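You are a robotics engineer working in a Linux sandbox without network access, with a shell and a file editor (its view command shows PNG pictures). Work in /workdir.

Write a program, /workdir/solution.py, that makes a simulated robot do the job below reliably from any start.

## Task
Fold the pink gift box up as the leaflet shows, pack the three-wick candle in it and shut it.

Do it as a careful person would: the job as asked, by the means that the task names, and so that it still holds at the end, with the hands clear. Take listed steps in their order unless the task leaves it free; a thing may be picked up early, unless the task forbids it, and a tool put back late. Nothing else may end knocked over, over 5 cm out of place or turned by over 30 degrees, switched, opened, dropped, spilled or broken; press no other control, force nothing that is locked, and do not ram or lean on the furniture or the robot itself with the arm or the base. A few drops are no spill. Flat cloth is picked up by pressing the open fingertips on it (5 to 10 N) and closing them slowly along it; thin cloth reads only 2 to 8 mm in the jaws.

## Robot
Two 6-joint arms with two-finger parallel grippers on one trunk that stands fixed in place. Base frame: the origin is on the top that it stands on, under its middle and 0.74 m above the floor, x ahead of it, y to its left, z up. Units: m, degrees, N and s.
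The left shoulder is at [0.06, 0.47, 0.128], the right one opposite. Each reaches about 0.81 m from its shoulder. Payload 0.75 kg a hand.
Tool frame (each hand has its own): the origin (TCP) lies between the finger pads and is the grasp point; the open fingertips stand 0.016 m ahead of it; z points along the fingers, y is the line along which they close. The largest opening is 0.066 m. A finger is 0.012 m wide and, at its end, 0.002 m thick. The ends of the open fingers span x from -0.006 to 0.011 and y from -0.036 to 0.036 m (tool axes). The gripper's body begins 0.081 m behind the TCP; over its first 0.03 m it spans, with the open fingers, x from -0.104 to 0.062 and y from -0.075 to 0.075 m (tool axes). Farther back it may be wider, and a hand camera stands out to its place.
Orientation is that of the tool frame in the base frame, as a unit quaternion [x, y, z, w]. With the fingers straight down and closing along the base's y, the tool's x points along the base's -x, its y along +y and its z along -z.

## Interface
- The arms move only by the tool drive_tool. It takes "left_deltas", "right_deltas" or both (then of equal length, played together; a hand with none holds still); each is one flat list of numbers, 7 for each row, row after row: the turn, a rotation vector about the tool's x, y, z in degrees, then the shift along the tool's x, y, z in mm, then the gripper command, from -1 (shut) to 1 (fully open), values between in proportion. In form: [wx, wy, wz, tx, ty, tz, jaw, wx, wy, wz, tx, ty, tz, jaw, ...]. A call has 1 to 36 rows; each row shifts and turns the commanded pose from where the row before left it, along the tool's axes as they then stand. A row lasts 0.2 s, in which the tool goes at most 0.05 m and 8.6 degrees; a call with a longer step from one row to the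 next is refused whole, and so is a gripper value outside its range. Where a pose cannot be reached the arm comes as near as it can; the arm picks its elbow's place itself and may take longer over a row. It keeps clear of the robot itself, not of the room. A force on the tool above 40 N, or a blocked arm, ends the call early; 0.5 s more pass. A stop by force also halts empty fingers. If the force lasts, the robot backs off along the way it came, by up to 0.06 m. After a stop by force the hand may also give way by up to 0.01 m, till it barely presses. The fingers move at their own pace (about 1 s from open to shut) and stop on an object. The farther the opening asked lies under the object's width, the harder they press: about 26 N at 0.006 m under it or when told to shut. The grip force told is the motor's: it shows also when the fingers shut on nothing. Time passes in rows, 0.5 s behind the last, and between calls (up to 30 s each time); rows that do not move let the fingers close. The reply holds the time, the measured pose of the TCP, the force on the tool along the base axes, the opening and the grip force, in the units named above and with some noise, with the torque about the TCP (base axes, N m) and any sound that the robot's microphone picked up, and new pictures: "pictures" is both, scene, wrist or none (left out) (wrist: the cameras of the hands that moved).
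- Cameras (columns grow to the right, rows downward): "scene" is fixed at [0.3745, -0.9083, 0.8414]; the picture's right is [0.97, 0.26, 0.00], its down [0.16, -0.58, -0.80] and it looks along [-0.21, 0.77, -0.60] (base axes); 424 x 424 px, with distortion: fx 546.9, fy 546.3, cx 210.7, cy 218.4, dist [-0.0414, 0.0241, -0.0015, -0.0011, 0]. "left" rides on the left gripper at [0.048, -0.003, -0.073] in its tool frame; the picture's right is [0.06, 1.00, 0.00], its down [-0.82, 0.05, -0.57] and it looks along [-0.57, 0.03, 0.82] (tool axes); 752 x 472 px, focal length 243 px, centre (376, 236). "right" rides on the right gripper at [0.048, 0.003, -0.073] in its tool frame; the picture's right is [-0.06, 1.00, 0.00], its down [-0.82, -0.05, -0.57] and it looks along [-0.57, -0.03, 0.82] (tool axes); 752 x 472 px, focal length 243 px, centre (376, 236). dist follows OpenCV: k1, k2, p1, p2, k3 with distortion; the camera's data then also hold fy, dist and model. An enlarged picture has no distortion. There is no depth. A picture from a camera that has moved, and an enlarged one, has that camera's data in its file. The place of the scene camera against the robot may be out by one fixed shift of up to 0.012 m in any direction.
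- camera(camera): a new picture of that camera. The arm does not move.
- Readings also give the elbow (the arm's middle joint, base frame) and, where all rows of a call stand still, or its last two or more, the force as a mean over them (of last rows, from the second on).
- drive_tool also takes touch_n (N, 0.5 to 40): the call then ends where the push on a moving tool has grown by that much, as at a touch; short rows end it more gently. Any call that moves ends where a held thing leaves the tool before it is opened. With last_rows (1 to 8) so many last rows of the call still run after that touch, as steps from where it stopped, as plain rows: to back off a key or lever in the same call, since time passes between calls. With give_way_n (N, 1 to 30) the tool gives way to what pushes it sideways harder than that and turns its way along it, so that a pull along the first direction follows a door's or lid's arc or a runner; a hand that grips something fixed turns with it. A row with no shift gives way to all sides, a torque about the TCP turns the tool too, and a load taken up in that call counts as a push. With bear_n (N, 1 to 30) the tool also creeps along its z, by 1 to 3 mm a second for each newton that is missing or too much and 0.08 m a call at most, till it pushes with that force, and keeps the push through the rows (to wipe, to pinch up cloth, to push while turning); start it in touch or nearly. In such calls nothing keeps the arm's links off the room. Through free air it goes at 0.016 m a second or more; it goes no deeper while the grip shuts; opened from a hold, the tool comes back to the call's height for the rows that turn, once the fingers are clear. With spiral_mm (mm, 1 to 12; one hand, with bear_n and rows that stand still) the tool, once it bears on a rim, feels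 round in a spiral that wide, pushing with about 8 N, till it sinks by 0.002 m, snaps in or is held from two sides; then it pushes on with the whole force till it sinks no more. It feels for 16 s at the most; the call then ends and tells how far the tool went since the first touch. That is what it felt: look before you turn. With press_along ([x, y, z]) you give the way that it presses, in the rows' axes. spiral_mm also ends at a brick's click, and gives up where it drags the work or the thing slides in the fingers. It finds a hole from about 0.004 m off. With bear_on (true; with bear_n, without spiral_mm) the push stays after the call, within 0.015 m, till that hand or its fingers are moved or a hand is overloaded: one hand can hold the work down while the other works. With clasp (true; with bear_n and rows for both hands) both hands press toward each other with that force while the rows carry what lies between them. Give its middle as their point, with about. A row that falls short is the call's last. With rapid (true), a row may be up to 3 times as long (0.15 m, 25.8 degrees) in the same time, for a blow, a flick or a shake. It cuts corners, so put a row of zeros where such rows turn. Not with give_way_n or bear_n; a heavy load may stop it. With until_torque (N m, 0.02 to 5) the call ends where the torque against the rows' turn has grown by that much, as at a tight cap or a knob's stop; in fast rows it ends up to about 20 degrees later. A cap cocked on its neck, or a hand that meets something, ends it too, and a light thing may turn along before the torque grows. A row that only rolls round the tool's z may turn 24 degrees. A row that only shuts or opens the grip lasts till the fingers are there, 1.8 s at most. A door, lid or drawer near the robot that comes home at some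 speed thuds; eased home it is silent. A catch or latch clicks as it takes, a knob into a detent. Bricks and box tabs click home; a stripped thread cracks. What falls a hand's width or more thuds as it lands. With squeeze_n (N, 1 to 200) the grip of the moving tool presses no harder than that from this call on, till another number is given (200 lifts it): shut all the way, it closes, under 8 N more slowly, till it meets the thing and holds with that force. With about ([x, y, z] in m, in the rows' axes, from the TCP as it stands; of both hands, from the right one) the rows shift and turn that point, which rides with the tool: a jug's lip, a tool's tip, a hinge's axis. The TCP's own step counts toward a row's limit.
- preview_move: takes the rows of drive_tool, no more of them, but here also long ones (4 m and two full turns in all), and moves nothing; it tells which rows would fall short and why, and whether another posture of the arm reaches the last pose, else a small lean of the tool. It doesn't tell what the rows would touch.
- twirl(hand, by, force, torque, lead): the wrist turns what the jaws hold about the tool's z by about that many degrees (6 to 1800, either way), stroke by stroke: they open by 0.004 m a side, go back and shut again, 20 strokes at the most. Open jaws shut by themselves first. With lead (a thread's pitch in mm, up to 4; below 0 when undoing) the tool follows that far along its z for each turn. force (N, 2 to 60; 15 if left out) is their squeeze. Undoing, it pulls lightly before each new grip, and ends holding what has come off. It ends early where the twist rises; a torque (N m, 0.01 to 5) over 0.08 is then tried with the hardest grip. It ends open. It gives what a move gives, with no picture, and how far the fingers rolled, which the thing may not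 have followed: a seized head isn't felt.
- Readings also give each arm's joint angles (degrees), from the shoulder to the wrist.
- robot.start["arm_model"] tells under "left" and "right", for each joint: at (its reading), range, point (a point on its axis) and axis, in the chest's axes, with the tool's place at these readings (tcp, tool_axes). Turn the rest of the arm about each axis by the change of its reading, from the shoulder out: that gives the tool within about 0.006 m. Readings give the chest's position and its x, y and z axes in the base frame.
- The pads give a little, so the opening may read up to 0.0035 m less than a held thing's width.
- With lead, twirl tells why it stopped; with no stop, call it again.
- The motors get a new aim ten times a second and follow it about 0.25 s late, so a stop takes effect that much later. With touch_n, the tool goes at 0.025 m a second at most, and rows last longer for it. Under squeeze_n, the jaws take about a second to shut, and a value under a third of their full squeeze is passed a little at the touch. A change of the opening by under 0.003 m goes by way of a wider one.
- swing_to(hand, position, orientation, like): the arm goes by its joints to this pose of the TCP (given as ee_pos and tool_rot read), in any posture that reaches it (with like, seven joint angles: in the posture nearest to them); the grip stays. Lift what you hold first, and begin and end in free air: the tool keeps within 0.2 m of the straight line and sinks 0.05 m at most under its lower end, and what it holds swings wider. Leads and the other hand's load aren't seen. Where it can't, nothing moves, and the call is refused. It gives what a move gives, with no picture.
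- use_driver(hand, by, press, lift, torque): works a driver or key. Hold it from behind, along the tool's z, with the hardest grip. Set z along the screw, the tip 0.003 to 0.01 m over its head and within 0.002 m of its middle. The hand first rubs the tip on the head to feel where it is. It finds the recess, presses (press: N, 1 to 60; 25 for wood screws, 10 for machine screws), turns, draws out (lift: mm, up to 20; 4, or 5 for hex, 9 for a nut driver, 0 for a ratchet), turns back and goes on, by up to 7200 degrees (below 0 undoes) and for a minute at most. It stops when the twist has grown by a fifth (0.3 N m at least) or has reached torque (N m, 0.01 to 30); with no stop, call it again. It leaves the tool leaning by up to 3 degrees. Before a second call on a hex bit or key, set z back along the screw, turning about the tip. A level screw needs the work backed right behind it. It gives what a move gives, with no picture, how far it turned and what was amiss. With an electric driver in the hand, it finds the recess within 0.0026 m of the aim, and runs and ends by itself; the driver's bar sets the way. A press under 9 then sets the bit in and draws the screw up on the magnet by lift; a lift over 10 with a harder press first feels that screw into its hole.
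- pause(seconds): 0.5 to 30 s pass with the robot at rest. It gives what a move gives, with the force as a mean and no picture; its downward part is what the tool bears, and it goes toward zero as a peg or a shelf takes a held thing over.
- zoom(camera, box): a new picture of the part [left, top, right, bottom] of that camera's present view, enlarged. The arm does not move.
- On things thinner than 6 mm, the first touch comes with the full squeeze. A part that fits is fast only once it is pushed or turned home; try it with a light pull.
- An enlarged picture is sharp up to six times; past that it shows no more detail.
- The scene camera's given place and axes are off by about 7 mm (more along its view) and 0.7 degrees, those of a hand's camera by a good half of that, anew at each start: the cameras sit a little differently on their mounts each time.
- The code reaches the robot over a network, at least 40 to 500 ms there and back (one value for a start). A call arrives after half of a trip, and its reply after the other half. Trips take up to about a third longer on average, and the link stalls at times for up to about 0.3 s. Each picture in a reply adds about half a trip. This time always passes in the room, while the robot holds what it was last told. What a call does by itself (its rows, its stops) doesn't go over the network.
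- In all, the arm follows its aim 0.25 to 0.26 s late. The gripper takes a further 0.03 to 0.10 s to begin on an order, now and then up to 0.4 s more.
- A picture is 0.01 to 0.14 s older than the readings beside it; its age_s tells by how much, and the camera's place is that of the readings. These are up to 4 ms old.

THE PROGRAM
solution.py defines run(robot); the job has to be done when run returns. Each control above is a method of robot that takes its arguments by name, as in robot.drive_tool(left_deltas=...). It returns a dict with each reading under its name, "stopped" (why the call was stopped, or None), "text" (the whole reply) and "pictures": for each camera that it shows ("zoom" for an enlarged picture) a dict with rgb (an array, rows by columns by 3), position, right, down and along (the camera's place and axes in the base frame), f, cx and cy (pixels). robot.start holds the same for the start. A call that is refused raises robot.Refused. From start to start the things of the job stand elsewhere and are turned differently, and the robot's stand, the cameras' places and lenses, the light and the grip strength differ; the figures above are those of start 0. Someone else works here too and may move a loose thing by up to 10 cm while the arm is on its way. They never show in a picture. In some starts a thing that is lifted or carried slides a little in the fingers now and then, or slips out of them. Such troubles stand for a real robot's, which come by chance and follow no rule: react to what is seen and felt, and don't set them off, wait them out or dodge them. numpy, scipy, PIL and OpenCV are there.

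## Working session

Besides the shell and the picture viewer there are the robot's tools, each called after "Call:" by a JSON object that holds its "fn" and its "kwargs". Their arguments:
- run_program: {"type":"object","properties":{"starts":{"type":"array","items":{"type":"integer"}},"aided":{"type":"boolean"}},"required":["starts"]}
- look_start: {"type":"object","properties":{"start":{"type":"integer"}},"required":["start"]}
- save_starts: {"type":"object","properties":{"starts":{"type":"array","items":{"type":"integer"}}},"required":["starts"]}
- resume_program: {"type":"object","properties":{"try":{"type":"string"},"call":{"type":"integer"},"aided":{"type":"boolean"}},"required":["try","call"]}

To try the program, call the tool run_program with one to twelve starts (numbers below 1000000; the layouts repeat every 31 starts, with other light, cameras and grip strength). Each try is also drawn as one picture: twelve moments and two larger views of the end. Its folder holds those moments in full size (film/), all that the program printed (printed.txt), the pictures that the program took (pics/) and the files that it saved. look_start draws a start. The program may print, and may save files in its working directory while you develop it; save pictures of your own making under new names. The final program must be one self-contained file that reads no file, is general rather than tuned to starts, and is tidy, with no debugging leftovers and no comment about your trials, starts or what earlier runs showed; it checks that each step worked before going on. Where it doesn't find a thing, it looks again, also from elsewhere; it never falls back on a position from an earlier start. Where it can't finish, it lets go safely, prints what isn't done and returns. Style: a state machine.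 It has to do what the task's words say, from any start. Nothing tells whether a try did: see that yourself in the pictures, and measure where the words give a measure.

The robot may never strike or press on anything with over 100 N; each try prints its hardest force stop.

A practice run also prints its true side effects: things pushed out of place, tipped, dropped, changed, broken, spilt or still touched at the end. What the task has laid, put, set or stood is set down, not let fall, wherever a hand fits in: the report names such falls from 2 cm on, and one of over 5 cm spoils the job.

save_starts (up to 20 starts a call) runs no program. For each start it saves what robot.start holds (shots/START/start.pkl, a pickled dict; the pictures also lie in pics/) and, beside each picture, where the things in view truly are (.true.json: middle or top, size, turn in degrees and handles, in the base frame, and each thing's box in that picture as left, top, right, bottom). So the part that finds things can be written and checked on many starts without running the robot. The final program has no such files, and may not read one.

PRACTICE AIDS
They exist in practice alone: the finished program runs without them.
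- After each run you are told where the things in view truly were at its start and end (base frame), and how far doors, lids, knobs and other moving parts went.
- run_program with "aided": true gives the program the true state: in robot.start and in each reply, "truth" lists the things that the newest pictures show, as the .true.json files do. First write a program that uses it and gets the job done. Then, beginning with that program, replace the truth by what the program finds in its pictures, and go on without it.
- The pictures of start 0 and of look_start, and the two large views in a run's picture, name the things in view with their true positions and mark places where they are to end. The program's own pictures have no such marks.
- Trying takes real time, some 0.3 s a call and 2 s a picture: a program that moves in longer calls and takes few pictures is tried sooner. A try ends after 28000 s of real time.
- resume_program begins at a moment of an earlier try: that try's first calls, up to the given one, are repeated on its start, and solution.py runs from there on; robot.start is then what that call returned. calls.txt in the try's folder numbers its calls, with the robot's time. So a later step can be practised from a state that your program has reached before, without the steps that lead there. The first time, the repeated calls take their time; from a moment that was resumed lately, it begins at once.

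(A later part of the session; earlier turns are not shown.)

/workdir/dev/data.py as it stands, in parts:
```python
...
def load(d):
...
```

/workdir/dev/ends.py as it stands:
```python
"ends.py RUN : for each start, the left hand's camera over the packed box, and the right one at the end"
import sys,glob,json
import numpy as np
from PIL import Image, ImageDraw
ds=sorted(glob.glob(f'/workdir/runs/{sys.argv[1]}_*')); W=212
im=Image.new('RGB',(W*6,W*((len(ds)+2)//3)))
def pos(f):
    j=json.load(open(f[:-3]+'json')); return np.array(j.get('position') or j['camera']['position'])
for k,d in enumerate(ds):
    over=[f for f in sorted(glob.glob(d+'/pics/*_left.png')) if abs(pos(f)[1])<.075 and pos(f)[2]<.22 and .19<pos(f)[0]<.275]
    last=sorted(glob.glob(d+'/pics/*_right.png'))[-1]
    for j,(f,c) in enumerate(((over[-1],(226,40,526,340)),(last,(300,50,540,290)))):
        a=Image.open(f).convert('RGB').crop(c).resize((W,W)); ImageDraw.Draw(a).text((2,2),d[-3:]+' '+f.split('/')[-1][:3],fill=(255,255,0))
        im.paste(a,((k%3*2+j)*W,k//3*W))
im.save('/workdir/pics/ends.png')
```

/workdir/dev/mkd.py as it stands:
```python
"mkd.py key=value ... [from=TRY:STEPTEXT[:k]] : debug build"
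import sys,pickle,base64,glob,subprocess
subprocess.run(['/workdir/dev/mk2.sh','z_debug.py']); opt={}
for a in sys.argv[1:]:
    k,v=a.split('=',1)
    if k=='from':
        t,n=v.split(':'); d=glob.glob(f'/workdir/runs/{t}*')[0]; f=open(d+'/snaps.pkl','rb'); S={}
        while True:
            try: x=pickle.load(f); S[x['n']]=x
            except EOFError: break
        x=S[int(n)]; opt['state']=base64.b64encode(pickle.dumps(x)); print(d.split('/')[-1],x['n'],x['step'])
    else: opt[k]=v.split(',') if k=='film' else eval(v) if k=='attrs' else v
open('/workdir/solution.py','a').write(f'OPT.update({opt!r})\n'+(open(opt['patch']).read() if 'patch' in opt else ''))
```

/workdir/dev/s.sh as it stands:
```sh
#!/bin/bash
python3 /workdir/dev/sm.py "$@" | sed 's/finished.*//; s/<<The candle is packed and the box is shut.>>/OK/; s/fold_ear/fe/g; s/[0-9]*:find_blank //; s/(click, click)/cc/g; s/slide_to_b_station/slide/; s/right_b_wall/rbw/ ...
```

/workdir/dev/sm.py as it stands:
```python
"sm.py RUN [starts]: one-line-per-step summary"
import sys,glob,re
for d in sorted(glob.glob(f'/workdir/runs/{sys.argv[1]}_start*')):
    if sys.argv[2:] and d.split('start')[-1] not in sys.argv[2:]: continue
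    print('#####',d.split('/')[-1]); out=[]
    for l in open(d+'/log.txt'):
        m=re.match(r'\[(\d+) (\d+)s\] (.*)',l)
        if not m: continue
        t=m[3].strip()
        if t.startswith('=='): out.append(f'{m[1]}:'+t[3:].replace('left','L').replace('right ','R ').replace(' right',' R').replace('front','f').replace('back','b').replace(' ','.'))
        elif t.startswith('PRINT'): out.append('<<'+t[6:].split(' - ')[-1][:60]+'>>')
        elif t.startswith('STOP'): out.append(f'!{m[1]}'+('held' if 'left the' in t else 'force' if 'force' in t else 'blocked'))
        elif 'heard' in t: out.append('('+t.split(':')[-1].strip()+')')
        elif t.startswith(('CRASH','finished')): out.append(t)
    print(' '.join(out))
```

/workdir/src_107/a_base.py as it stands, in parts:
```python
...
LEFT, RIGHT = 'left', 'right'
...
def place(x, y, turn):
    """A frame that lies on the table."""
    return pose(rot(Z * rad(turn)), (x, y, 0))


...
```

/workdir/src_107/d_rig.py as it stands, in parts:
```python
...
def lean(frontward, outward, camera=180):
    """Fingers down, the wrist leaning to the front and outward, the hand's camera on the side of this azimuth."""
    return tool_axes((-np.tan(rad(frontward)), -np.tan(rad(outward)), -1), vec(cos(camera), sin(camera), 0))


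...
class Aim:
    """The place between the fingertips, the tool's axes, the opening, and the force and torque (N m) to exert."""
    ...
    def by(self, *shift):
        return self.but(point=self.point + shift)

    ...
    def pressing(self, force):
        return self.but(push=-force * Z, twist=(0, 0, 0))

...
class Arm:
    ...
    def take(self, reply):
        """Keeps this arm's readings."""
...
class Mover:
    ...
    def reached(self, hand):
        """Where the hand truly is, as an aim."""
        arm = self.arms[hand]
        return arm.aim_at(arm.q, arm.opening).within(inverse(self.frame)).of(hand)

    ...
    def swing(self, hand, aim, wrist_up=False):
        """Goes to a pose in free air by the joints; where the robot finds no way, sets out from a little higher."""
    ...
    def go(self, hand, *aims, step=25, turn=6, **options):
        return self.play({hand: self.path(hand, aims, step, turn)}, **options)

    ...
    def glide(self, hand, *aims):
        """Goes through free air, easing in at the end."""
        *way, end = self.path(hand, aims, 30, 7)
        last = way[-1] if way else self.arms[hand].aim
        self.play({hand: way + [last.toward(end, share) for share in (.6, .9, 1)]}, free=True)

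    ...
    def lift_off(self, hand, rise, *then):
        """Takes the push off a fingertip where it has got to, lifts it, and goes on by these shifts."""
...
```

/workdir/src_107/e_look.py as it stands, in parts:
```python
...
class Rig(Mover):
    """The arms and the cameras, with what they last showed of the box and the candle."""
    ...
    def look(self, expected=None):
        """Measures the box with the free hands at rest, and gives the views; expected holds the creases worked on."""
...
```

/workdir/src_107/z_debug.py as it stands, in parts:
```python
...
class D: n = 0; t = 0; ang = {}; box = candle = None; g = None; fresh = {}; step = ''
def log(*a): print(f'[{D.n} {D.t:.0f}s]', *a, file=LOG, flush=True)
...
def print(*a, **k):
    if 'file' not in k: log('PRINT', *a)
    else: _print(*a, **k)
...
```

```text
truly, at the start (base frame, m): pink gift box middle [0.232, -0.035, 0.002], turned 74.0 degrees; three-wick candle middle [0.087, 0.235, 0.017], turned 162.0 degrees; pink gift box inside top [0.228, -0.034, 0.003], turned 74.0 degrees; pink gift box front wall middle [0.309, -0.058, 0.002], turned to 0.0 degrees (shut 90.0, open 0.0); pink gift box left front ear middle [0.278, -0.161, 0.002], turned to -0.0 degrees (shut 90.0, open 0.0); pink gift box right front ear middle [0.338, 0.047, 0.002], turned to -0.0 degrees (shut 90.0, open 0.0); pink gift box right inner wall middle [0.28, 0.132, 0.002], turned to 0.0 degrees (shut 90.0, open 0.0); pink gift box left outer wall middle [0.2, -0.146, 0.002], turned to -0.0 degrees (shut 90.0, open 0.0); pink gift box left wall top middle [0.192, -0.175, 0.002], turned to 0.0 degrees (shut 90.0, open 0.0); pink gift box right wall top middle [0.272, 0.104, 0.002], turned to 0.0 degrees (shut 90.0, open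 0.0); pink gift box right outer wall middle [0.264, 0.075, 0.002], turned to -0.0 degrees (shut 90.0, open 0.0); pink gift box left inner wall middle [0.184, -0.203, 0.002], turned to 0.0 degrees (shut 90.0, open 0.0); pink gift box back wall middle [0.155, -0.013, 0.002], turned to -0.0 degrees (shut 90.0, open 0.0); pink gift box left back ear middle [0.126, -0.118, 0.002], turned to 0.0 degrees (shut 90.0, open 0.0); pink gift box lid middle [0.079, 0.009, 0.002], turned to -0.0 degrees (shut 90.0, open 0.0); pink gift box left lid wing middle [0.051, -0.084, 0.002], turned to 0.0 degrees (shut 90.0, open 0.0)
truly, at the end (base frame, m): pink gift box middle [0.221, -0.009, 0.001], turned 91.0 degrees; pink gift box left wall top middle [0.221, -0.094, 0.055], turned to 88.6 degrees (shut 90.0, open 0.0); pink gift box right wall top middle [0.22, 0.076, 0.054], turned to 90.2 degrees (shut 90.0, open 0.0); pink gift box left front ear middle [0.252, -0.094, 0.027], turned to 89.5 degrees (shut 90.0, open 0.0); pink gift box left outer wall middle [0.221, -0.097, 0.028], turned to 89.5 degrees (shut 90.0, open 0.0); pink gift box left lid wing middle [0.221, -0.086, 0.033], turned to 88.8 degrees (shut 90.0, open 0.0); pink gift box left inner wall middle [0.221, -0.09, 0.029], turned to 90.7 degrees (shut 90.0, open 0.0); pink gift box right front ear middle [0.251, 0.077, 0.027], turned to 89.5 degrees (shut 90.0, open 0.0); pink gift box right outer wall middle [0.22, 0.08, 0.028], turned to 89.5 degrees (shut 90.0, open 0.0); pink gift box right lid wing middle [0.22, 0.069, 0.033], turned to 88.8 degrees (shut 90.0, open 0.0); pink gift box right inner wall middle [0.22, 0.073, 0.028], turned to 89.1 degrees (shut 90.0, open 0.0); pink gift box lid middle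 [0.22, -0.009, 0.052], turned to 91.1 degrees (shut 90.0, open 0.0); pink gift box front wall middle [0.275, -0.008, 0.028], turned to 89.0 degrees (shut 90.0, open 0.0); pink gift box tuck flap middle [0.272, -0.008, 0.027], turned to 88.4 degrees (shut 90.0, open 0.0); pink gift box back wall middle [0.167, -0.009, 0.028], turned to 91.4 degrees (shut 90.0, open 0.0)
truly, parts that move: pink gift box front wall turns from 90 (shut) to 0 (open) degrees: 0 at the start, 0 to 137.8 on the way, 89 at the end; pink gift box left front ear turns from 90 (shut) to 0 (open) degrees: -0 at the start, -26 to 164.6 on the way, 89.5 at the end; pink gift box right front ear turns from 90 (shut) to 0 (open) degrees: -0 at the start, -2.5 to 166.1 on the way, 89.5 at the end; pink gift box right inner wall turns from 90 (shut) to 0 (open) degrees: 0 at the start, 0 to 109.1 on the way, 89.1 at the end; pink gift box left outer wall turns from 90 (shut) to 0 (open) degrees: -0 at the start, -0.1 to 90.5 on the way, 89.5 at the end; pink gift box left wall top turns from 90 (shut) to 0 (open) degrees: 0 at the start, 0 to 97.4 on the way, 88.6 at the end; pink gift box right wall top turns from 90 (shut) to 0 (open) degrees: 0 at the start, 0 to 98.4 on the way, 90.2 at the end; pink gift box right outer wall turns from 90 (shut) to 0 (open) degrees: -0 at the start, -0.3 to 90.5 on the way, 89.5 at the end
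The candle is packed and the box is shut.
```

```bash
cd /workdir; python3 dev/ends.py 108; cat runs/108_*/printed.txt | sort | uniq -c; grep -h 'seat_side:' runs/{094,103,106}_*/log.txt | sed 's/\[[0-9 s]*\] *\. //; s/  */ /g' | head -12; python3 dev/mkd.py stop=pack_candle
```

```text
     12 The candle is packed and the box is shut.
seat_side:1429 | r g66 e[0,2,-4] F[-4,-6,-5]
seat_side:1430 | r g0 e[0,0,-1] F[1,0,4]
seat_side:1432 | r g0 e[0,1,-1] F[3,6,13]
seat_side:1432 Rtop=90 Rinn=90 | r g0 e[1,1,-2] F[-2,1,17]
seat_side:1435 | r g0 e[0,1,-5] F[-2,-1,-7]
seat_side:1435 | r g0 e[0,-1,-2] F[9,12,0]
seat_side:1437 | r g66 e[1,0,-1] F[7,7,3]
seat_side:1429 | l g66 e[-1,2,-3] F[-3,5,-5]
seat_side:1430 | l g0 e[0,-1,0] F[2,-2,3]
seat_side:1432 | l g0 e[2,2,-2] F[3,-4,12]
seat_side:1432 Ltop=90 Linn=89 | l g0 e[2,2,-3] F[2,-7,16]
seat_side:1435 | l g0 e[0,2,-4] F[-1,0,-7]
```

View /workdir/pics/ends.png

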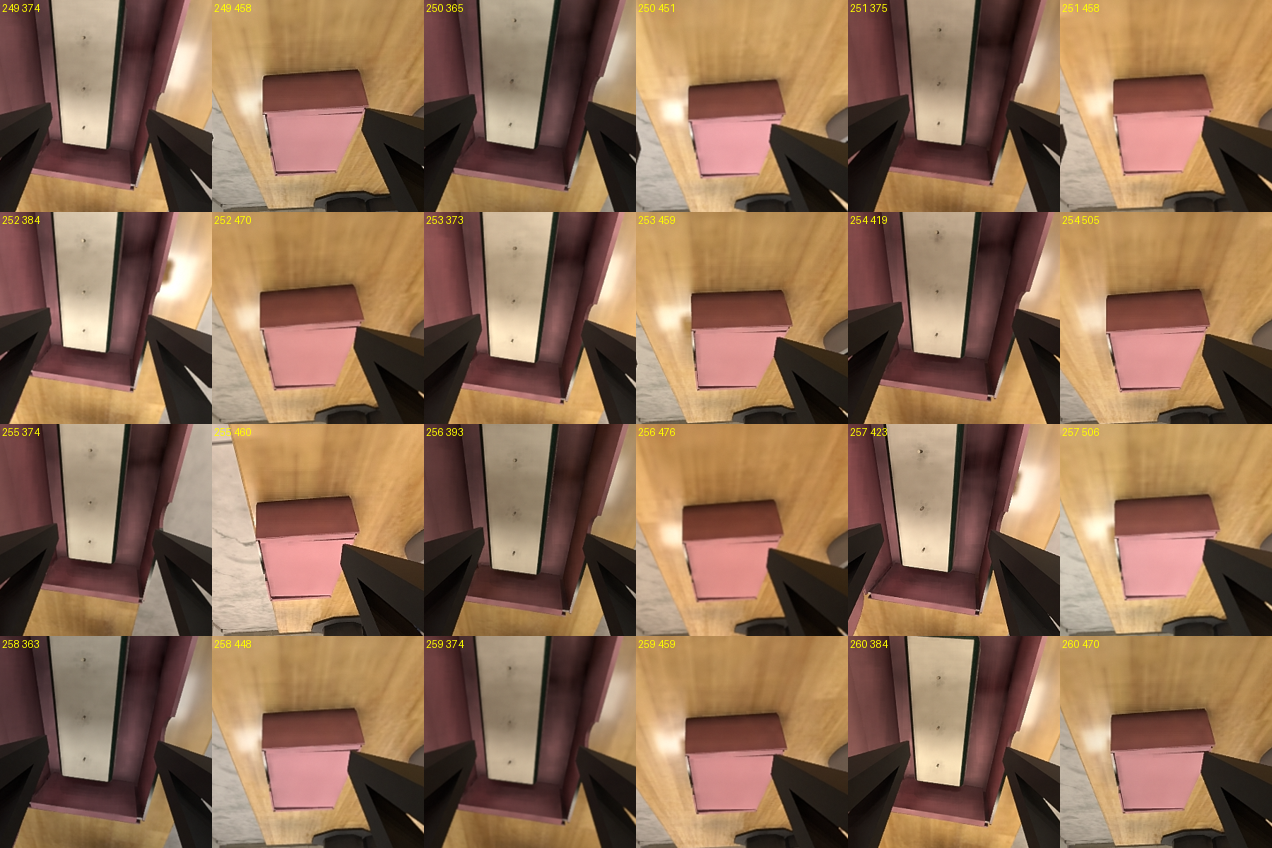

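Call:
{"fn": "run_program", "kwargs": {"starts": [251,256], "aided": true}}

```text
start 251: the program ran to its end; ended at 683 s after 303 calls; force stops 0; side effects: gift mailer front is still touched; picture: runs/109_start251/film.png
truly, at the start (base frame, m): pink gift box middle [0.131, 0.004, 0.002], turned 99.0 degrees; three-wick candle middle [0.195, 0.259, 0.017], turned -40.0 degrees; pink gift box inside top [0.127, 0.004, 0.003], turned 99.0 degrees; pink gift box right front ear middle [0.192, 0.124, 0.002], turned to -0.0 degrees (shut 90.0, open 0.0); pink gift box right inner wall middle [0.103, 0.176, 0.002], turned to 0.0 degrees (shut 90.0, open 0.0); pink gift box right wall top middle [0.108, 0.147, 0.002], turned to 0.0 degrees (shut 90.0, open 0.0); pink gift box right outer wall middle [0.112, 0.118, 0.002], turned to -0.0 degrees (shut 90.0, open 0.0); pink gift box left inner wall middle [0.159, -0.167, 0.002], turned to 0.0 degrees (shut 90.0, open 0.0); pink gift box front wall middle [0.21, 0.017, 0.002], turned to 0.0 degrees (shut 90.0, open 0.0)
truly, at the end (base frame, m): pink gift box middle [0.221, -0.009, 0.002], turned 89.0 degrees; three-wick candle middle [0.034, 0.252, 0.017], turned -152.0 degrees; pink gift box inside top [0.217, -0.009, 0.003], turned 89.0 degrees; pink gift box front wall middle [0.275, -0.009, 0.028], turned to 88.8 degrees (shut 90.0, open 0.0); pink gift box left front ear middle [0.251, -0.094, 0.027], turned to 89.4 degrees (shut 90.0, open 0.0); pink gift box left inner wall middle [0.22, -0.09, 0.029], turned to 89.3 degrees (shut 90.0, open 0.0); pink gift box left wall top middle [0.22, -0.094, 0.055], turned to 90.0 degrees (shut 90.0, open 0.0); pink gift box left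 outer wall middle [0.22, -0.097, 0.028], turned to 89.4 degrees (shut 90.0, open 0.0); pink gift box left back ear middle [0.187, -0.093, 0.028], turned to 89.4 degrees (shut 90.0, open 0.0); pink gift box back wall middle [0.165, -0.008, 0.028], turned to 85.8 degrees (shut 90.0, open 0.0); pink gift box right inner wall middle [0.221, 0.073, 0.029], turned to 89.0 degrees (shut 90.0, open 0.0); pink gift box lid middle [0.159, -0.008, 0.107], turned to 0.2 degrees (shut 90.0, open 0.0); pink gift box right wall top middle [0.221, 0.077, 0.055], turned to 90.2 degrees (shut 90.0, open 0.0); pink gift box left lid wing middle [0.158, -0.104, 0.108], turned to 0.5 degrees (shut 90.0, open 0.0); pink gift box right outer wall middle [0.221, 0.08, 0.028], turned to 89.4 degrees (shut 90.0, open 0.0); pink gift box right back ear middle [0.189, 0.077, 0.028], turned to 89.4 degrees (shut 90.0, open 0.0)
truly, parts that move: pink gift box right front ear turns from 90 (shut) to 0 (open) degrees: -0 at the start, -1.4 to 166.9 on the way, 89.4 at the end; pink gift box right inner wall turns from 90 (shut) to 0 (open) degrees: 0 at the start, 0 to 104.7 on the way, 89 at the end; pink gift box right wall top turns from 90 (shut) to 0 (open) degrees: 0 at the start, 0 to 98.4 on the way, 90.2 at the end; pink gift box right outer wall turns from 90 (shut) to 0 (open) degrees: -0 at the start, -0.2 to 90.5 on the way, 89.4 at the end; pink gift box left inner wall turns from 90 (shut) to 0 (open) degrees: 0 at the start, 0 to 107.5 on the way, 89.3 at the end; pink gift box front wall turns from 90 (shut) to 0 (open) degrees: 0 at the start, 0 to 136.8 on the way, 88.8 at the end; pink gift box right back ear turns from 90 (shut) to 0 (open) degrees: 0 at the start, -51.5 to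 146.4 on the way, 89.4 at the end; pink gift box back wall turns from 90 (shut) to 0 (open) degrees: -0 at the start, -0 to 154.1 on the way, 85.8 at the end

start 256: the program ran to its end; ended at 727 s after 304 calls; force stops 0; side effects: gift mailer front is still touched; picture: runs/109_start256/film.png
truly, at the start (base frame, m): pink gift box middle [0.149, 0.124, 0.002], turned 59.0 degrees; three-wick candle middle [0.173, 0.327, 0.019], turned 158.0 degrees; pink gift box inside top [0.145, 0.126, 0.003], turned 59.0 degrees; pink gift box right inner wall middle [0.238, 0.274, 0.002], turned to 0.0 degrees (shut 90.0, open 0.0); pink gift box right wall top middle [0.223, 0.249, 0.002], turned to -0.0 degrees (shut 90.0, open 0.0); pink gift box right outer wall middle [0.208, 0.223, 0.002], turned to -0.0 degrees (shut 90.0, open 0.0); pink gift box right front ear middle [0.272, 0.177, 0.002], turned to -0.0 degrees (shut 90.0, open 0.0); pink gift box right back ear middle [0.136, 0.258, 0.002], turned to 0.0 degrees (shut 90.0, open 0.0); pink gift box right lid wing middle [0.06, 0.289, 0.002], turned to 0.0 degrees (shut 90.0, open 0.0); pink gift box front wall middle [0.217, 0.083, 0.002], turned to -0.0 degrees (shut 90.0, open 0.0); pink gift box back wall middle [0.079, 0.166, 0.002], turned to 0.0 degrees (shut 90.0, open 0.0); pink gift box lid middle [0.012, 0.206, 0.002], turned to -0.0 degrees (shut 90.0, open 0.0)
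truly, at the end (base frame, m): pink gift box middle [0.214, -0.006, 0.002], turned 90.0 degrees; three-wick candle middle [0.247, 0.43, 0.017], turned 91.0 degrees; pink gift box inside top [0.21, -0.006, 0.003], turned 90.0 degrees; pink gift box left front ear middle [0.245, -0.091, 0.027], turned to 89.5 degrees (shut 90.0, open 0.0); pink gift box front wall middle [0.268, -0.005, 0.028], turned to 89.8 degrees (shut 90.0, open 0.0); pink gift box left inner wall middle [0.214, -0.087, 0.029], turned to 89.2 degrees (shut 90.0, open 0.0); pink gift box left wall top middle [0.214, -0.091, 0.055], turned to 90.1 degrees (shut 90.0, open 0.0); pink gift box left outer wall middle [0.214, -0.094, 0.028], turned to 89.4 degrees (shut 90.0, open 0.0); pink gift box left back ear middle [0.182, -0.091, 0.028], turned to 89.4 degrees (shut 90.0, open 0.0); pink gift box back wall middle [0.158, -0.006, 0.028], turned to 86.1 degrees (shut 90.0, open 0.0); pink gift box lid middle [0.153, -0.006, 0.107], turned to 0.3 degrees (shut 90.0, open 0.0); pink gift box left lid wing middle [0.154, -0.102, 0.108], turned to 0.9 degrees (shut 90.0, open 0.0); pink gift box right inner wall middle [0.214, 0.076, 0.029], turned to 89.0 degrees (shut 90.0, open 0.0); pink gift box right wall top middle [0.214, 0.08, 0.055], turned to 90.2 degrees (shut 90.0, open 0.0); pink gift box right outer wall middle [0.214, 0.083, 0.028], turned to 89.4 degrees (shut 90.0, open 0.0); pink gift box right back ear middle [0.181, 0.079, 0.028], turned to 89.4 degrees (shut 90.0, open 0.0)
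truly, parts that move: pink gift box right inner wall turns from 90 (shut) to 0 (open) degrees: 0 at the start, -0.1 to 107.4 on the way, 89 at the end; pink gift box right wall top turns from 90 (shut) to 0 (open) degrees: -0 at the start, -0 to 98.5 on the way, 90.2 at the end; pink gift box right outer wall turns from 90 (shut) to 0 (open) degrees: -0 at the start, -0.5 to 90.5 on the way, 89.4 at the end; pink gift box right front ear turns from 90 (shut) to 0 (open) degrees: -0 at the start, -1.9 to 168.5 on the way, 89.5 at the end; pink gift box right back ear turns from 90 (shut) to 0 (open) degrees: 0 at the start, -30 to 152.6 on the way, 89.4 at the end; pink gift box right lid wing turns from 90 (shut) to 0 (open) degrees: 0 at the start, 0 to 0.1 on the way, 0.1 at the end; pink gift box front wall turns from 90 (shut) to 0 (open) degrees: -0 at the start, -0 to 137.4 on the way, 89.8 at the end; pink gift box back wall turns from 90 (shut) to 0 (open) degrees: 0 at the start, -0.1 to 150.2 on the way, 86.1 at the end
```

```bash
cd /workdir && cp sol_107.py solution.py; dev/s.sh 109 251; for r in 108_start251 109_start251; do awk 'NR>=195&&NR<=325{printf "%s%s", (NR%10==0?" "NR":":""), substr($4,1,1)}END{print ""}' runs/$r/calls.txt; done; ls runs/108_start251/pics | grep png | awk -F_ '$1>=235&&$1<=365' | sed 's/.png//' | tr '\n' ' '
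```

```text
##### 109_start251
17:find 22:drag 35:park 56:survey 69:flip_ear.f 84:raise_wall.f 102:slide 114:flip_ear.b 128:raise_wall.b 159:fe.L.b 175:fe.L.f 183:fe.R.b 201:fe.R.f 209:rbw.R 217:raise.R 228:rbw.R 236:roll.R cc 249:seat.R 259:raise.L 280:roll.L cc 293:seat.L 303:pack OK 
dddsd 200:zsddddsdzs 210:ddddsdzsdd 220:dddddsdzsd 230:dddsdzsddd 240:ddddddsdzs 250:ddddddsdzd 260:ssddddddzs 270:dddddddsdz 280:sddddddddd 290:sdzsdddddd 300:sdzdsspddd 310:dddddddddd 320:dddddd
dddds 200:dzsddddsdz 210:sddddsdzsd 220:ddddddsdzs 230:ddddsdzsdd 240:dddddddsdz 250:sddddddsdz 260:dssddddddz 270:sdddddddsd 280:zsdddddddd 290:dsdzsddddd 300:dsdz
240_right 241_zoom 249_right 250_zoom 258_right 259_zoom 270_right 271_zoom 278_right 280_zoom 293_right 294_zoom 296_right 303_right 304_zoom 309_right 314_left 315_zoom 326_left 327_zoom 340_left 341_zoom 343_left 350_left 351_zoom 358_left 360_left 
```

```bash
cd /workdir && cat > solution.py <<'E'
def run(robot):
    print(robot.start['stopped'])
E
awk 'NR>=300{printf "%s%s", (NR%10==0?" "NR":":""), substr($4,1,1)}END{print ""}' runs/108_start251/calls.txt;  awk 'NR>=300{printf "%s%s", (NR%10==0?" "NR":":""), substr($4,1,1)}END{print ""}' runs/108_start249/calls.txt; for r in 108_start251:235 109_start251:236; do awk -v a=${r#*:} 'NR>=a-20&&NR<=a+24{printf "%s%.1f ", substr($4,1,1), $2-p}{p=$2}END{print ""}' runs/${r%:*}/calls.txt; done
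```

```text
 300:sdzdsspddd 310:dddddddddd 320:ddddddsdzs 330:dddddzsddd 340:dsdzsdddds 350:dzdssddddd 360:zsddddsdzs 370:ddddsdzsdd 380:ddsdzdssdd 390:dsdddddddd 400:dssdz
 300:ddsdzdsspd 310:dddddddddd 320:ddddddddsd 330:zsdddddzsd 340:dddsdzsddd 350:dsdzdssddd 360:ddzsddddsd 370:zsddddsdzs 380:ddddsdzdss 390:dddsdddddd 400:dddssdz
d1.6 z0.5 s3.9 d2.3 d1.7 d1.8 d2.9 d5.9 d3.1 d1.2 s1.9 d1.6 z0.4 s4.4 d2.3 d1.6 d2.4 d3.4 s2.4 d1.6 z0.5 s3.7 d1.7 d7.4 d1.4 d1.2 d1.3 d1.2 d1.4 d1.6 d4.7 s2.5 d1.2 z0.5 s5.6 d1.0 d2.4 d1.4 d1.4 d2.1 d1.9 s3.6 d1.6 z0.4 d3.8 
d1.5 z0.5 s4.1 d2.3 d1.6 d1.9 d2.8 d5.9 d3.1 d1.2 s1.8 d1.6 z0.5 s4.2 d2.3 d1.7 d2.2 d3.4 s2.4 d1.6 z0.5 s3.9 d2.2 d7.3 d1.4 d1.3 d1.7 d1.8 d1.2 d1.6 d4.7 s2.5 d1.0 z0.5 s5.0 d1.0 d2.5 d1.4 d1.5 d2.0 d1.9 s3.6 d1.2 z0.5 d4.3 
```

Call:
{"fn": "resume_program", "kwargs": {"try": "108_start251", "call": 257}}

```text
start 251: the program ran to its end; ended at 569 s after 0 calls; force stops 1, the hardest at 40 N; side effects: gift mailer front is still touched; picture: runs/110_start251/film.png
truly, at the start (base frame, m): pink gift box middle [0.131, 0.004, 0.002], turned 99.0 degrees; three-wick candle middle [0.195, 0.259, 0.017], turned -40.0 degrees; pink gift box inside top [0.127, 0.004, 0.003], turned 99.0 degrees; pink gift box right front ear middle [0.192, 0.124, 0.002], turned to -0.0 degrees (shut 90.0, open 0.0); pink gift box right inner wall middle [0.103, 0.176, 0.002], turned to 0.0 degrees (shut 90.0, open 0.0); pink gift box right wall top middle [0.108, 0.147, 0.002], turned to 0.0 degrees (shut 90.0, open 0.0); pink gift box right outer wall middle [0.112, 0.118, 0.002], turned to -0.0 degrees (shut 90.0, open 0.0); pink gift box left inner wall middle [0.159, -0.167, 0.002], turned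 to 0.0 degrees (shut 90.0, open 0.0); pink gift box front wall middle [0.21, 0.017, 0.002], turned to 0.0 degrees (shut 90.0, open 0.0)
truly, at the end (base frame, m): pink gift box middle [0.222, 0.004, 0.002], turned 90.0 degrees; three-wick candle middle [0.034, 0.252, 0.017], turned -151.0 degrees; pink gift box inside top [0.218, 0.004, 0.003], turned 90.0 degrees; pink gift box right front ear middle [0.253, 0.091, 0.027], turned to 84.5 degrees (shut 90.0, open 0.0); pink gift box front wall middle [0.276, 0.004, 0.028], turned to 90.0 degrees (shut 90.0, open 0.0); pink gift box right outer wall middle [0.223, 0.119, 0.002], turned to 0.6 degrees (shut 90.0, open 0.0); pink gift box right back ear middle [0.189, 0.094, 0.029], turned to 79.9 degrees (shut 90.0, open 0.0); pink gift box back wall middle [0.165, 0.005, 0.028], turned to 83.5 degrees (shut 90.0, open 0.0); pink gift box left front ear middle [0.252, -0.081, 0.027], turned to 89.5 degrees (shut 90.0, open 0.0); pink gift box left inner wall middle [0.222, -0.077, 0.03], turned to 98.0 degrees (shut 90.0, open 0.0); pink gift box right inner wall middle [0.224, 0.179, 0.003], turned to -0.0 degrees (shut 90.0, open 0.0); pink gift box lid middle [0.156, 0.005, 0.106], turned to -0.0 degrees (shut 90.0, open 0.0); pink gift box right lid wing middle [0.157, 0.101, 0.107], turned to 0.2 degrees (shut 90.0, open 0.0); pink gift box left wall top middle [0.222, -0.081, 0.055], turned to 81.1 degrees (shut 90.0, open 0.0); pink gift box left outer wall middle [0.222, -0.084, 0.028], turned to 89.5 degrees (shut 90.0, open 0.0); pink gift box left lid wing middle [0.156, -0.091, 0.107], turned to 0.6 degrees (shut 90.0, open 0.0)
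truly, parts that move: pink gift box right front ear turns from 90 (shut) to 0 (open) degrees: -0 at the start, -1.6 to 165.1 on the way, 84.5 at the end; pink gift box right inner wall turns from 90 (shut) to 0 (open) degrees: 0 at the start, 0 to 0 on the way, -0 at the end; pink gift box right wall top turns from 90 (shut) to 0 (open) degrees: 0 at the start, 0 to 1 on the way, 0.5 at the end; pink gift box right outer wall turns from 90 (shut) to 0 (open) degrees: -0 at the start, -0.1 to 1.1 on the way, 0.6 at the end; pink gift box left inner wall turns from 90 (shut) to 0 (open) degrees: 0 at the start, -7.9 to 110 on the way, 98 at the end; pink gift box front wall turns from 90 (shut) to 0 (open) degrees: 0 at the start, 0 to 137.2 on the way, 90 at the end; pink gift box right back ear turns from 90 (shut) to 0 (open) degrees: 0 at the start, -45.7 to 155.7 on the way, 79.9 at the end; pink gift box back wall turns from 90 (shut) to 0 (open) degrees: -0 at the start, -0 to 152.5 on the way, 83.5 at the end
None
```

```bash
cd /workdir; cat > dev/p_seat.py <<'E'
def run(robot):
    try:
        rig = Rig(robot)
        for h, a in rig.arms.items(): a.take(robot.start)
        rig.frame = rig.frame @ place(0, 0, 0); rig.look({'back': 84})
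        for v in (82.5, 80):
            aim = Aim((8, v, 57), lean(16, 0, 270), 0)
            rig.swing(RIGHT, aim.by(25, 30, 70)); rig.glide(RIGHT, aim.by(0, 0, 10))
            for force in (5, 10, 13):
                rig.go(RIGHT, aim.pressing(force), step=4)
                log('SEAT', v, force, rig.reached(RIGHT).point.round(1), D.ang['right top'], D.ang['back'])
            rig.lift_off(RIGHT, 50, (30, 60, 30)); log('SEAT after', D.ang['right top'], D.ang['back'])
    except Exception: log('CRASH', traceback.format_exc())
E
python3 dev/mkd.py from=109_start251:259 patch=dev/p_seat.py
```

```text
109_start251 259 raise_side left
```

Call:
{"fn": "resume_program", "kwargs": {"try": "108_start251", "call": 257, "aided": true}}

```text
start 251: the program ran to its end; ended at 597 s after 16 calls; force stops 0; side effects: gift mailer front is still touched; picture: runs/111_start251/film.png
truly, at the start (base frame, m): pink gift box middle [0.131, 0.004, 0.002], turned 99.0 degrees; three-wick candle middle [0.195, 0.259, 0.017], turned -40.0 degrees; pink gift box inside top [0.127, 0.004, 0.003], turned 99.0 degrees; pink gift box right front ear middle [0.192, 0.124, 0.002], turned to -0.0 degrees (shut 90.0, open 0.0); pink gift box right inner wall middle [0.103, 0.176, 0.002], turned to 0.0 degrees (shut 90.0, open 0.0); pink gift box right wall top middle [0.108, 0.147, 0.002], turned to 0.0 degrees (shut 90.0, open 0.0); pink gift box right outer wall middle [0.112, 0.118, 0.002], turned to -0.0 degrees (shut 90.0, open 0.0); pink gift box left inner wall middle [0.159, -0.167, 0.002], turned to 0.0 degrees (shut 90.0, open 0.0); pink gift box front wall middle [0.21, 0.017, 0.002], turned to 0.0 degrees (shut 90.0, open 0.0)
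truly, at the end (base frame, m): pink gift box middle [0.223, 0.005, 0.002], turned 90.0 degrees; three-wick candle middle [0.034, 0.252, 0.017], turned -151.0 degrees; pink gift box inside top [0.219, 0.005, 0.003], turned 90.0 degrees; pink gift box right front ear middle [0.254, 0.092, 0.027], turned to 84.5 degrees (shut 90.0, open 0.0); pink gift box front wall middle [0.277, 0.004, 0.028], turned to 90.0 degrees (shut 90.0, open 0.0); pink gift box right outer wall middle [0.223, 0.12, 0.002], turned to 0.5 degrees (shut 90.0, open 0.0); pink gift box right back ear middle [0.19, 0.094, 0.029], turned to 79.9 degrees (shut 90.0, open 0.0); pink gift box right wall top middle [0.224, 0.15, 0.002], turned to 0.5 degrees (shut 90.0, open 0.0); pink gift box left wall top middle [0.222, -0.081, 0.055], turned to 88.0 degrees (shut 90.0, open 0.0); pink gift box back wall middle [0.166, 0.005, 0.028], turned to 84.1 degrees (shut 90.0, open 0.0); pink gift box left lid wing middle [0.157, -0.091, 0.107], turned to 0.6 degrees (shut 90.0, open 0.0); pink gift box left front ear middle [0.252, -0.081, 0.027], turned to 89.5 degrees (shut 90.0, open 0.0); pink gift box left outer wall middle [0.222, -0.084, 0.028], turned to 89.4 degrees (shut 90.0, open 0.0); pink gift box left inner wall middle [0.222, -0.077, 0.029], turned to 91.2 degrees (shut 90.0, open 0.0); pink gift box right inner wall middle [0.224, 0.179, 0.003], turned to -0.0 degrees (shut 90.0, open 0.0); pink gift box lid middle [0.158, 0.005, 0.106], turned to -0.0 degrees (shut 90.0, open 0.0)
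truly, parts that move: pink gift box right front ear turns from 90 (shut) to 0 (open) degrees: -0 at the start, -0 to 84.5 on the way, 84.5 at the end; pink gift box right inner wall turns from 90 (shut) to 0 (open) degrees: 0 at the start, 0 to 0 on the way, -0 at the end; pink gift box right wall top turns from 90 (shut) to 0 (open) degrees: 0 at the start, 0 to 0.5 on the way, 0.5 at the end; pink gift box right outer wall turns from 90 (shut) to 0 (open) degrees: -0 at the start, -0 to 0.6 on the way, 0.5 at the end; pink gift box left inner wall turns from 90 (shut) to 0 (open) degrees: 0 at the start, 0 to 98 on the way, 91.2 at the end; pink gift box front wall turns from 90 (shut) to 0 (open) degrees: 0 at the start, 0 to 90 on the way, 90 at the end; pink gift box right back ear turns from 90 (shut) to 0 (open) degrees: 79.9 at the start, 79.9 to 79.9 on the way, 79.9 at the end; pink gift box back wall turns from 90 (shut) to 0 (open) degrees: 83.5 at the start, 83.4 to 84.1 on the way, 84.1 at the end
```

```bash
cd /workdir && grep 'SEAT\|CRASH\|track\|STOP\|Error' runs/111_*/log.txt | cut -c1-170; python3 - <<'E'
import glob,pickle,re
for d in sorted(sum([glob.glob(f'/workdir/runs/{r}_*') for r in ('094','098','102','103','106','109')],[])):
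    f=open(d+'/rec.pkl','rb'); R=[]
    while 1:
        try: r=pickle.load(f)
        except Exception: break
        if r['kind']=='move' and (r['at'] or '').startswith('seat_side'): R.append(r)
    out=[]
    for h,S in (('right',R[:9]),('left',R[9:18])):
        if S: out.append(f"b{S[0]['ang']['back']:.0f} "+'/'.join(f"{S[k]['ang'][h+' top']:.0f}" for k in (2,3,4,6)))
    print(d[-3:],*out,end=' | ')
E
```

```text
[261 570s]   track 2 prior [214.8, 7.9, -0.1] got [217.9, 6.5, 0.1] true [222.0, 4.0, 0.0] cpu 0.6 agree 0.60 
[264 578s] SEAT 82.5 5 [ 8.5 83.5 56. ] 82.4 83.5
[265 580s] SEAT 82.5 10 [ 8.5 83.5 55.7] 85.0 83.6
[266 581s] SEAT 82.5 13 [ 8.6 83.3 55.4] 88.2 83.9
[268 585s] SEAT after 87.4 84.0
[271 590s] SEAT 80 5 [ 6.9 80.9 55.8] 87.4 84.0
[272 591s] SEAT 80 10 [ 6.9 79.8 55.1] 88.8 84.0
[273 592s] SEAT 80 13 [ 6.9 79.9 55.1] 89.3 84.1
[275 597s] SEAT after 88.0 84.1
103 b86 82/82/90/90 b86 81/81/90/90 | 110 b86 82/87/90/90 b86 82/82/90/90 | 112 b86 81/81/89/89 b86 83/87/90/90 | 115 b86 83/84/90/90 b86 83/83/89/90 | 122 b86 81/84/90/90 b86 81/81/90/90 | 123 b86 80/86/90/89 b86 81/86/90/88 | t93 b84 80/80/90/90 b85 80/80/89/88 | t94 b86 82/84/90/91 b86 81/86/90/89 | t95 b87 82/82/89/90 | t96 b86 80/80/89/89 b86 80/80/90/90 | t97 b86 81/82/90/90 b86 81/82/90/89 | t98 b86 82/87/89/89 b86 81/84/91/91 | 122 b86 80/88/90/90 b86 82/82/89/90 | t95 b87 82/82/91/91 b86 81/81/90/90 | 216 b86 80/80/88/88 b86 80/88/90/90 | 230 b86 82/86/90/90 b86 82/86/91/91 | 202 | 204 b86 83/83/90/90 b86 81/81/90/89 | 230 b86 82/82/90/90 b86 80/85/90/89 | 231 b87 81/81/90/91 b86 82/82/90/90 | 233 b86 81/81/90/90 b86 82/82/88/88 | 251 b88 81/88/90/90 b86 81/82/90/90 | 256 b86 80/83/91/90 b86 81/81/91/90 | 
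```

```bash
cd /workdir && cat dev/mk2.sh && diff -r src src_107; grep -n "def seat_side" -A48 src/f_steps.py
```

```text
#!/bin/bash
# mk2.sh [extra files] : solution.py from src
cd /workdir/src; cat a_base.py b_box.py c_vision.py c_track.py d_rig.py e_look.py f_steps.py g_main.py "$@" > ../solution.py; python3 -m py_compile ../solution.py
python3 /workdir/dev/names.py
393:def seat_side(rig, hand):
394-    """Presses on a side's ridge until its tabs click into the floor."""
395-    aim = Aim((8, 82.5, 57), lean(16, 0, 270), 0)
396-    if rig.holder == hand:
397-        let_go(rig)
398-    rig.swing(hand, aim.by(25, 30, 70))
399-    rig.confirm(hand)
400-    rig.glide(hand, aim.by(0, 0, 10))
401-    for force in (5, 10, 13):
402-        rig.go(hand, aim.pressing(force), step=4)
403-        if force > 5 and 'click' in rig.heard:
404-            break
405-    rig.lift_off(hand, 50, (30, 60, 30))
406-    (rig.seated if 'click' in rig.heard else rig.pressed).add(hand)
407-    rig.look({**side_creases(hand, 90, 90, 90), f'{hand} front ear': 90, f'{hand} back ear': 90})
408-
409-
410-# ------------------------------------------------------------------------------------------- steps: the candle
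411-
412-CANDLE_RIM, CANDLE_NORMAL = oblong(CANDLE[0], CANDLE[1], 12)
413-WORK_AREA = vec((-99, 100), (50, 120), (90, 220), (140, 222), (150, 300), (200, 340), (400, 340), (400, -370),
414-                (140, -370), (120, -285), (50, -280), (-99, -150))
415-GRIP_DEPTH = 23
416-ON_TABLE, IN_HAND = (20, 20, 1.5, .7, .7, 10), (10, 10, 4, 4, 4, 3)
417-
418-
419-def note_candle(rig, top):
420-    """Keeps the place of the candle's top, or None, and whether that is within the walls of the folded box."""
421-    rig.candle = top
422-    rig.packed = top is not None and len(rig.seated) == 2 and all(abs(carry(inverse(rig.box.frame), top[:3, 3])) < 45)
423-
424-
425-def find_candle(rig, near=None):
426-    """Finds the candle on the table, with a hand's camera from one place after another."""
427-    let_go(rig)
428-    spots = [(130, 280 * SIDE[hand]) for hand in HANDS] + [(200, 100), (200, -100), (60, 200), (60, -200)]
429-    for x, y in ([near[:2, 3]] if near is not None else []) + spots:
430-        hand, rig.frame = LEFT if y > 0 else RIGHT, np.eye(4)
431-        rig.rest(OTHER[hand])
432-        lookout = Aim((max(x, 100) + 60, np.clip(abs(y), 200, 260), 150), lean(10, 0, 0), 66)
433-        rig.swing(hand, lookout)
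434-        rig.go(hand, lookout)
435-        around = pose(origin=(x, y, CANDLE[2]))
436-        views = rig.hand_views([hand]) + [rig.scene_view(carry(around, CANDLE_RIM), 150)]
437-        rig.frame = rig.box.frame
438-        note_candle(rig, align_candle(search_candle(around, views, 168), views, ON_TABLE))
439-        if rig.candle is not None:
440-            return
441-    raise Trouble('the candle is not to be seen')
```

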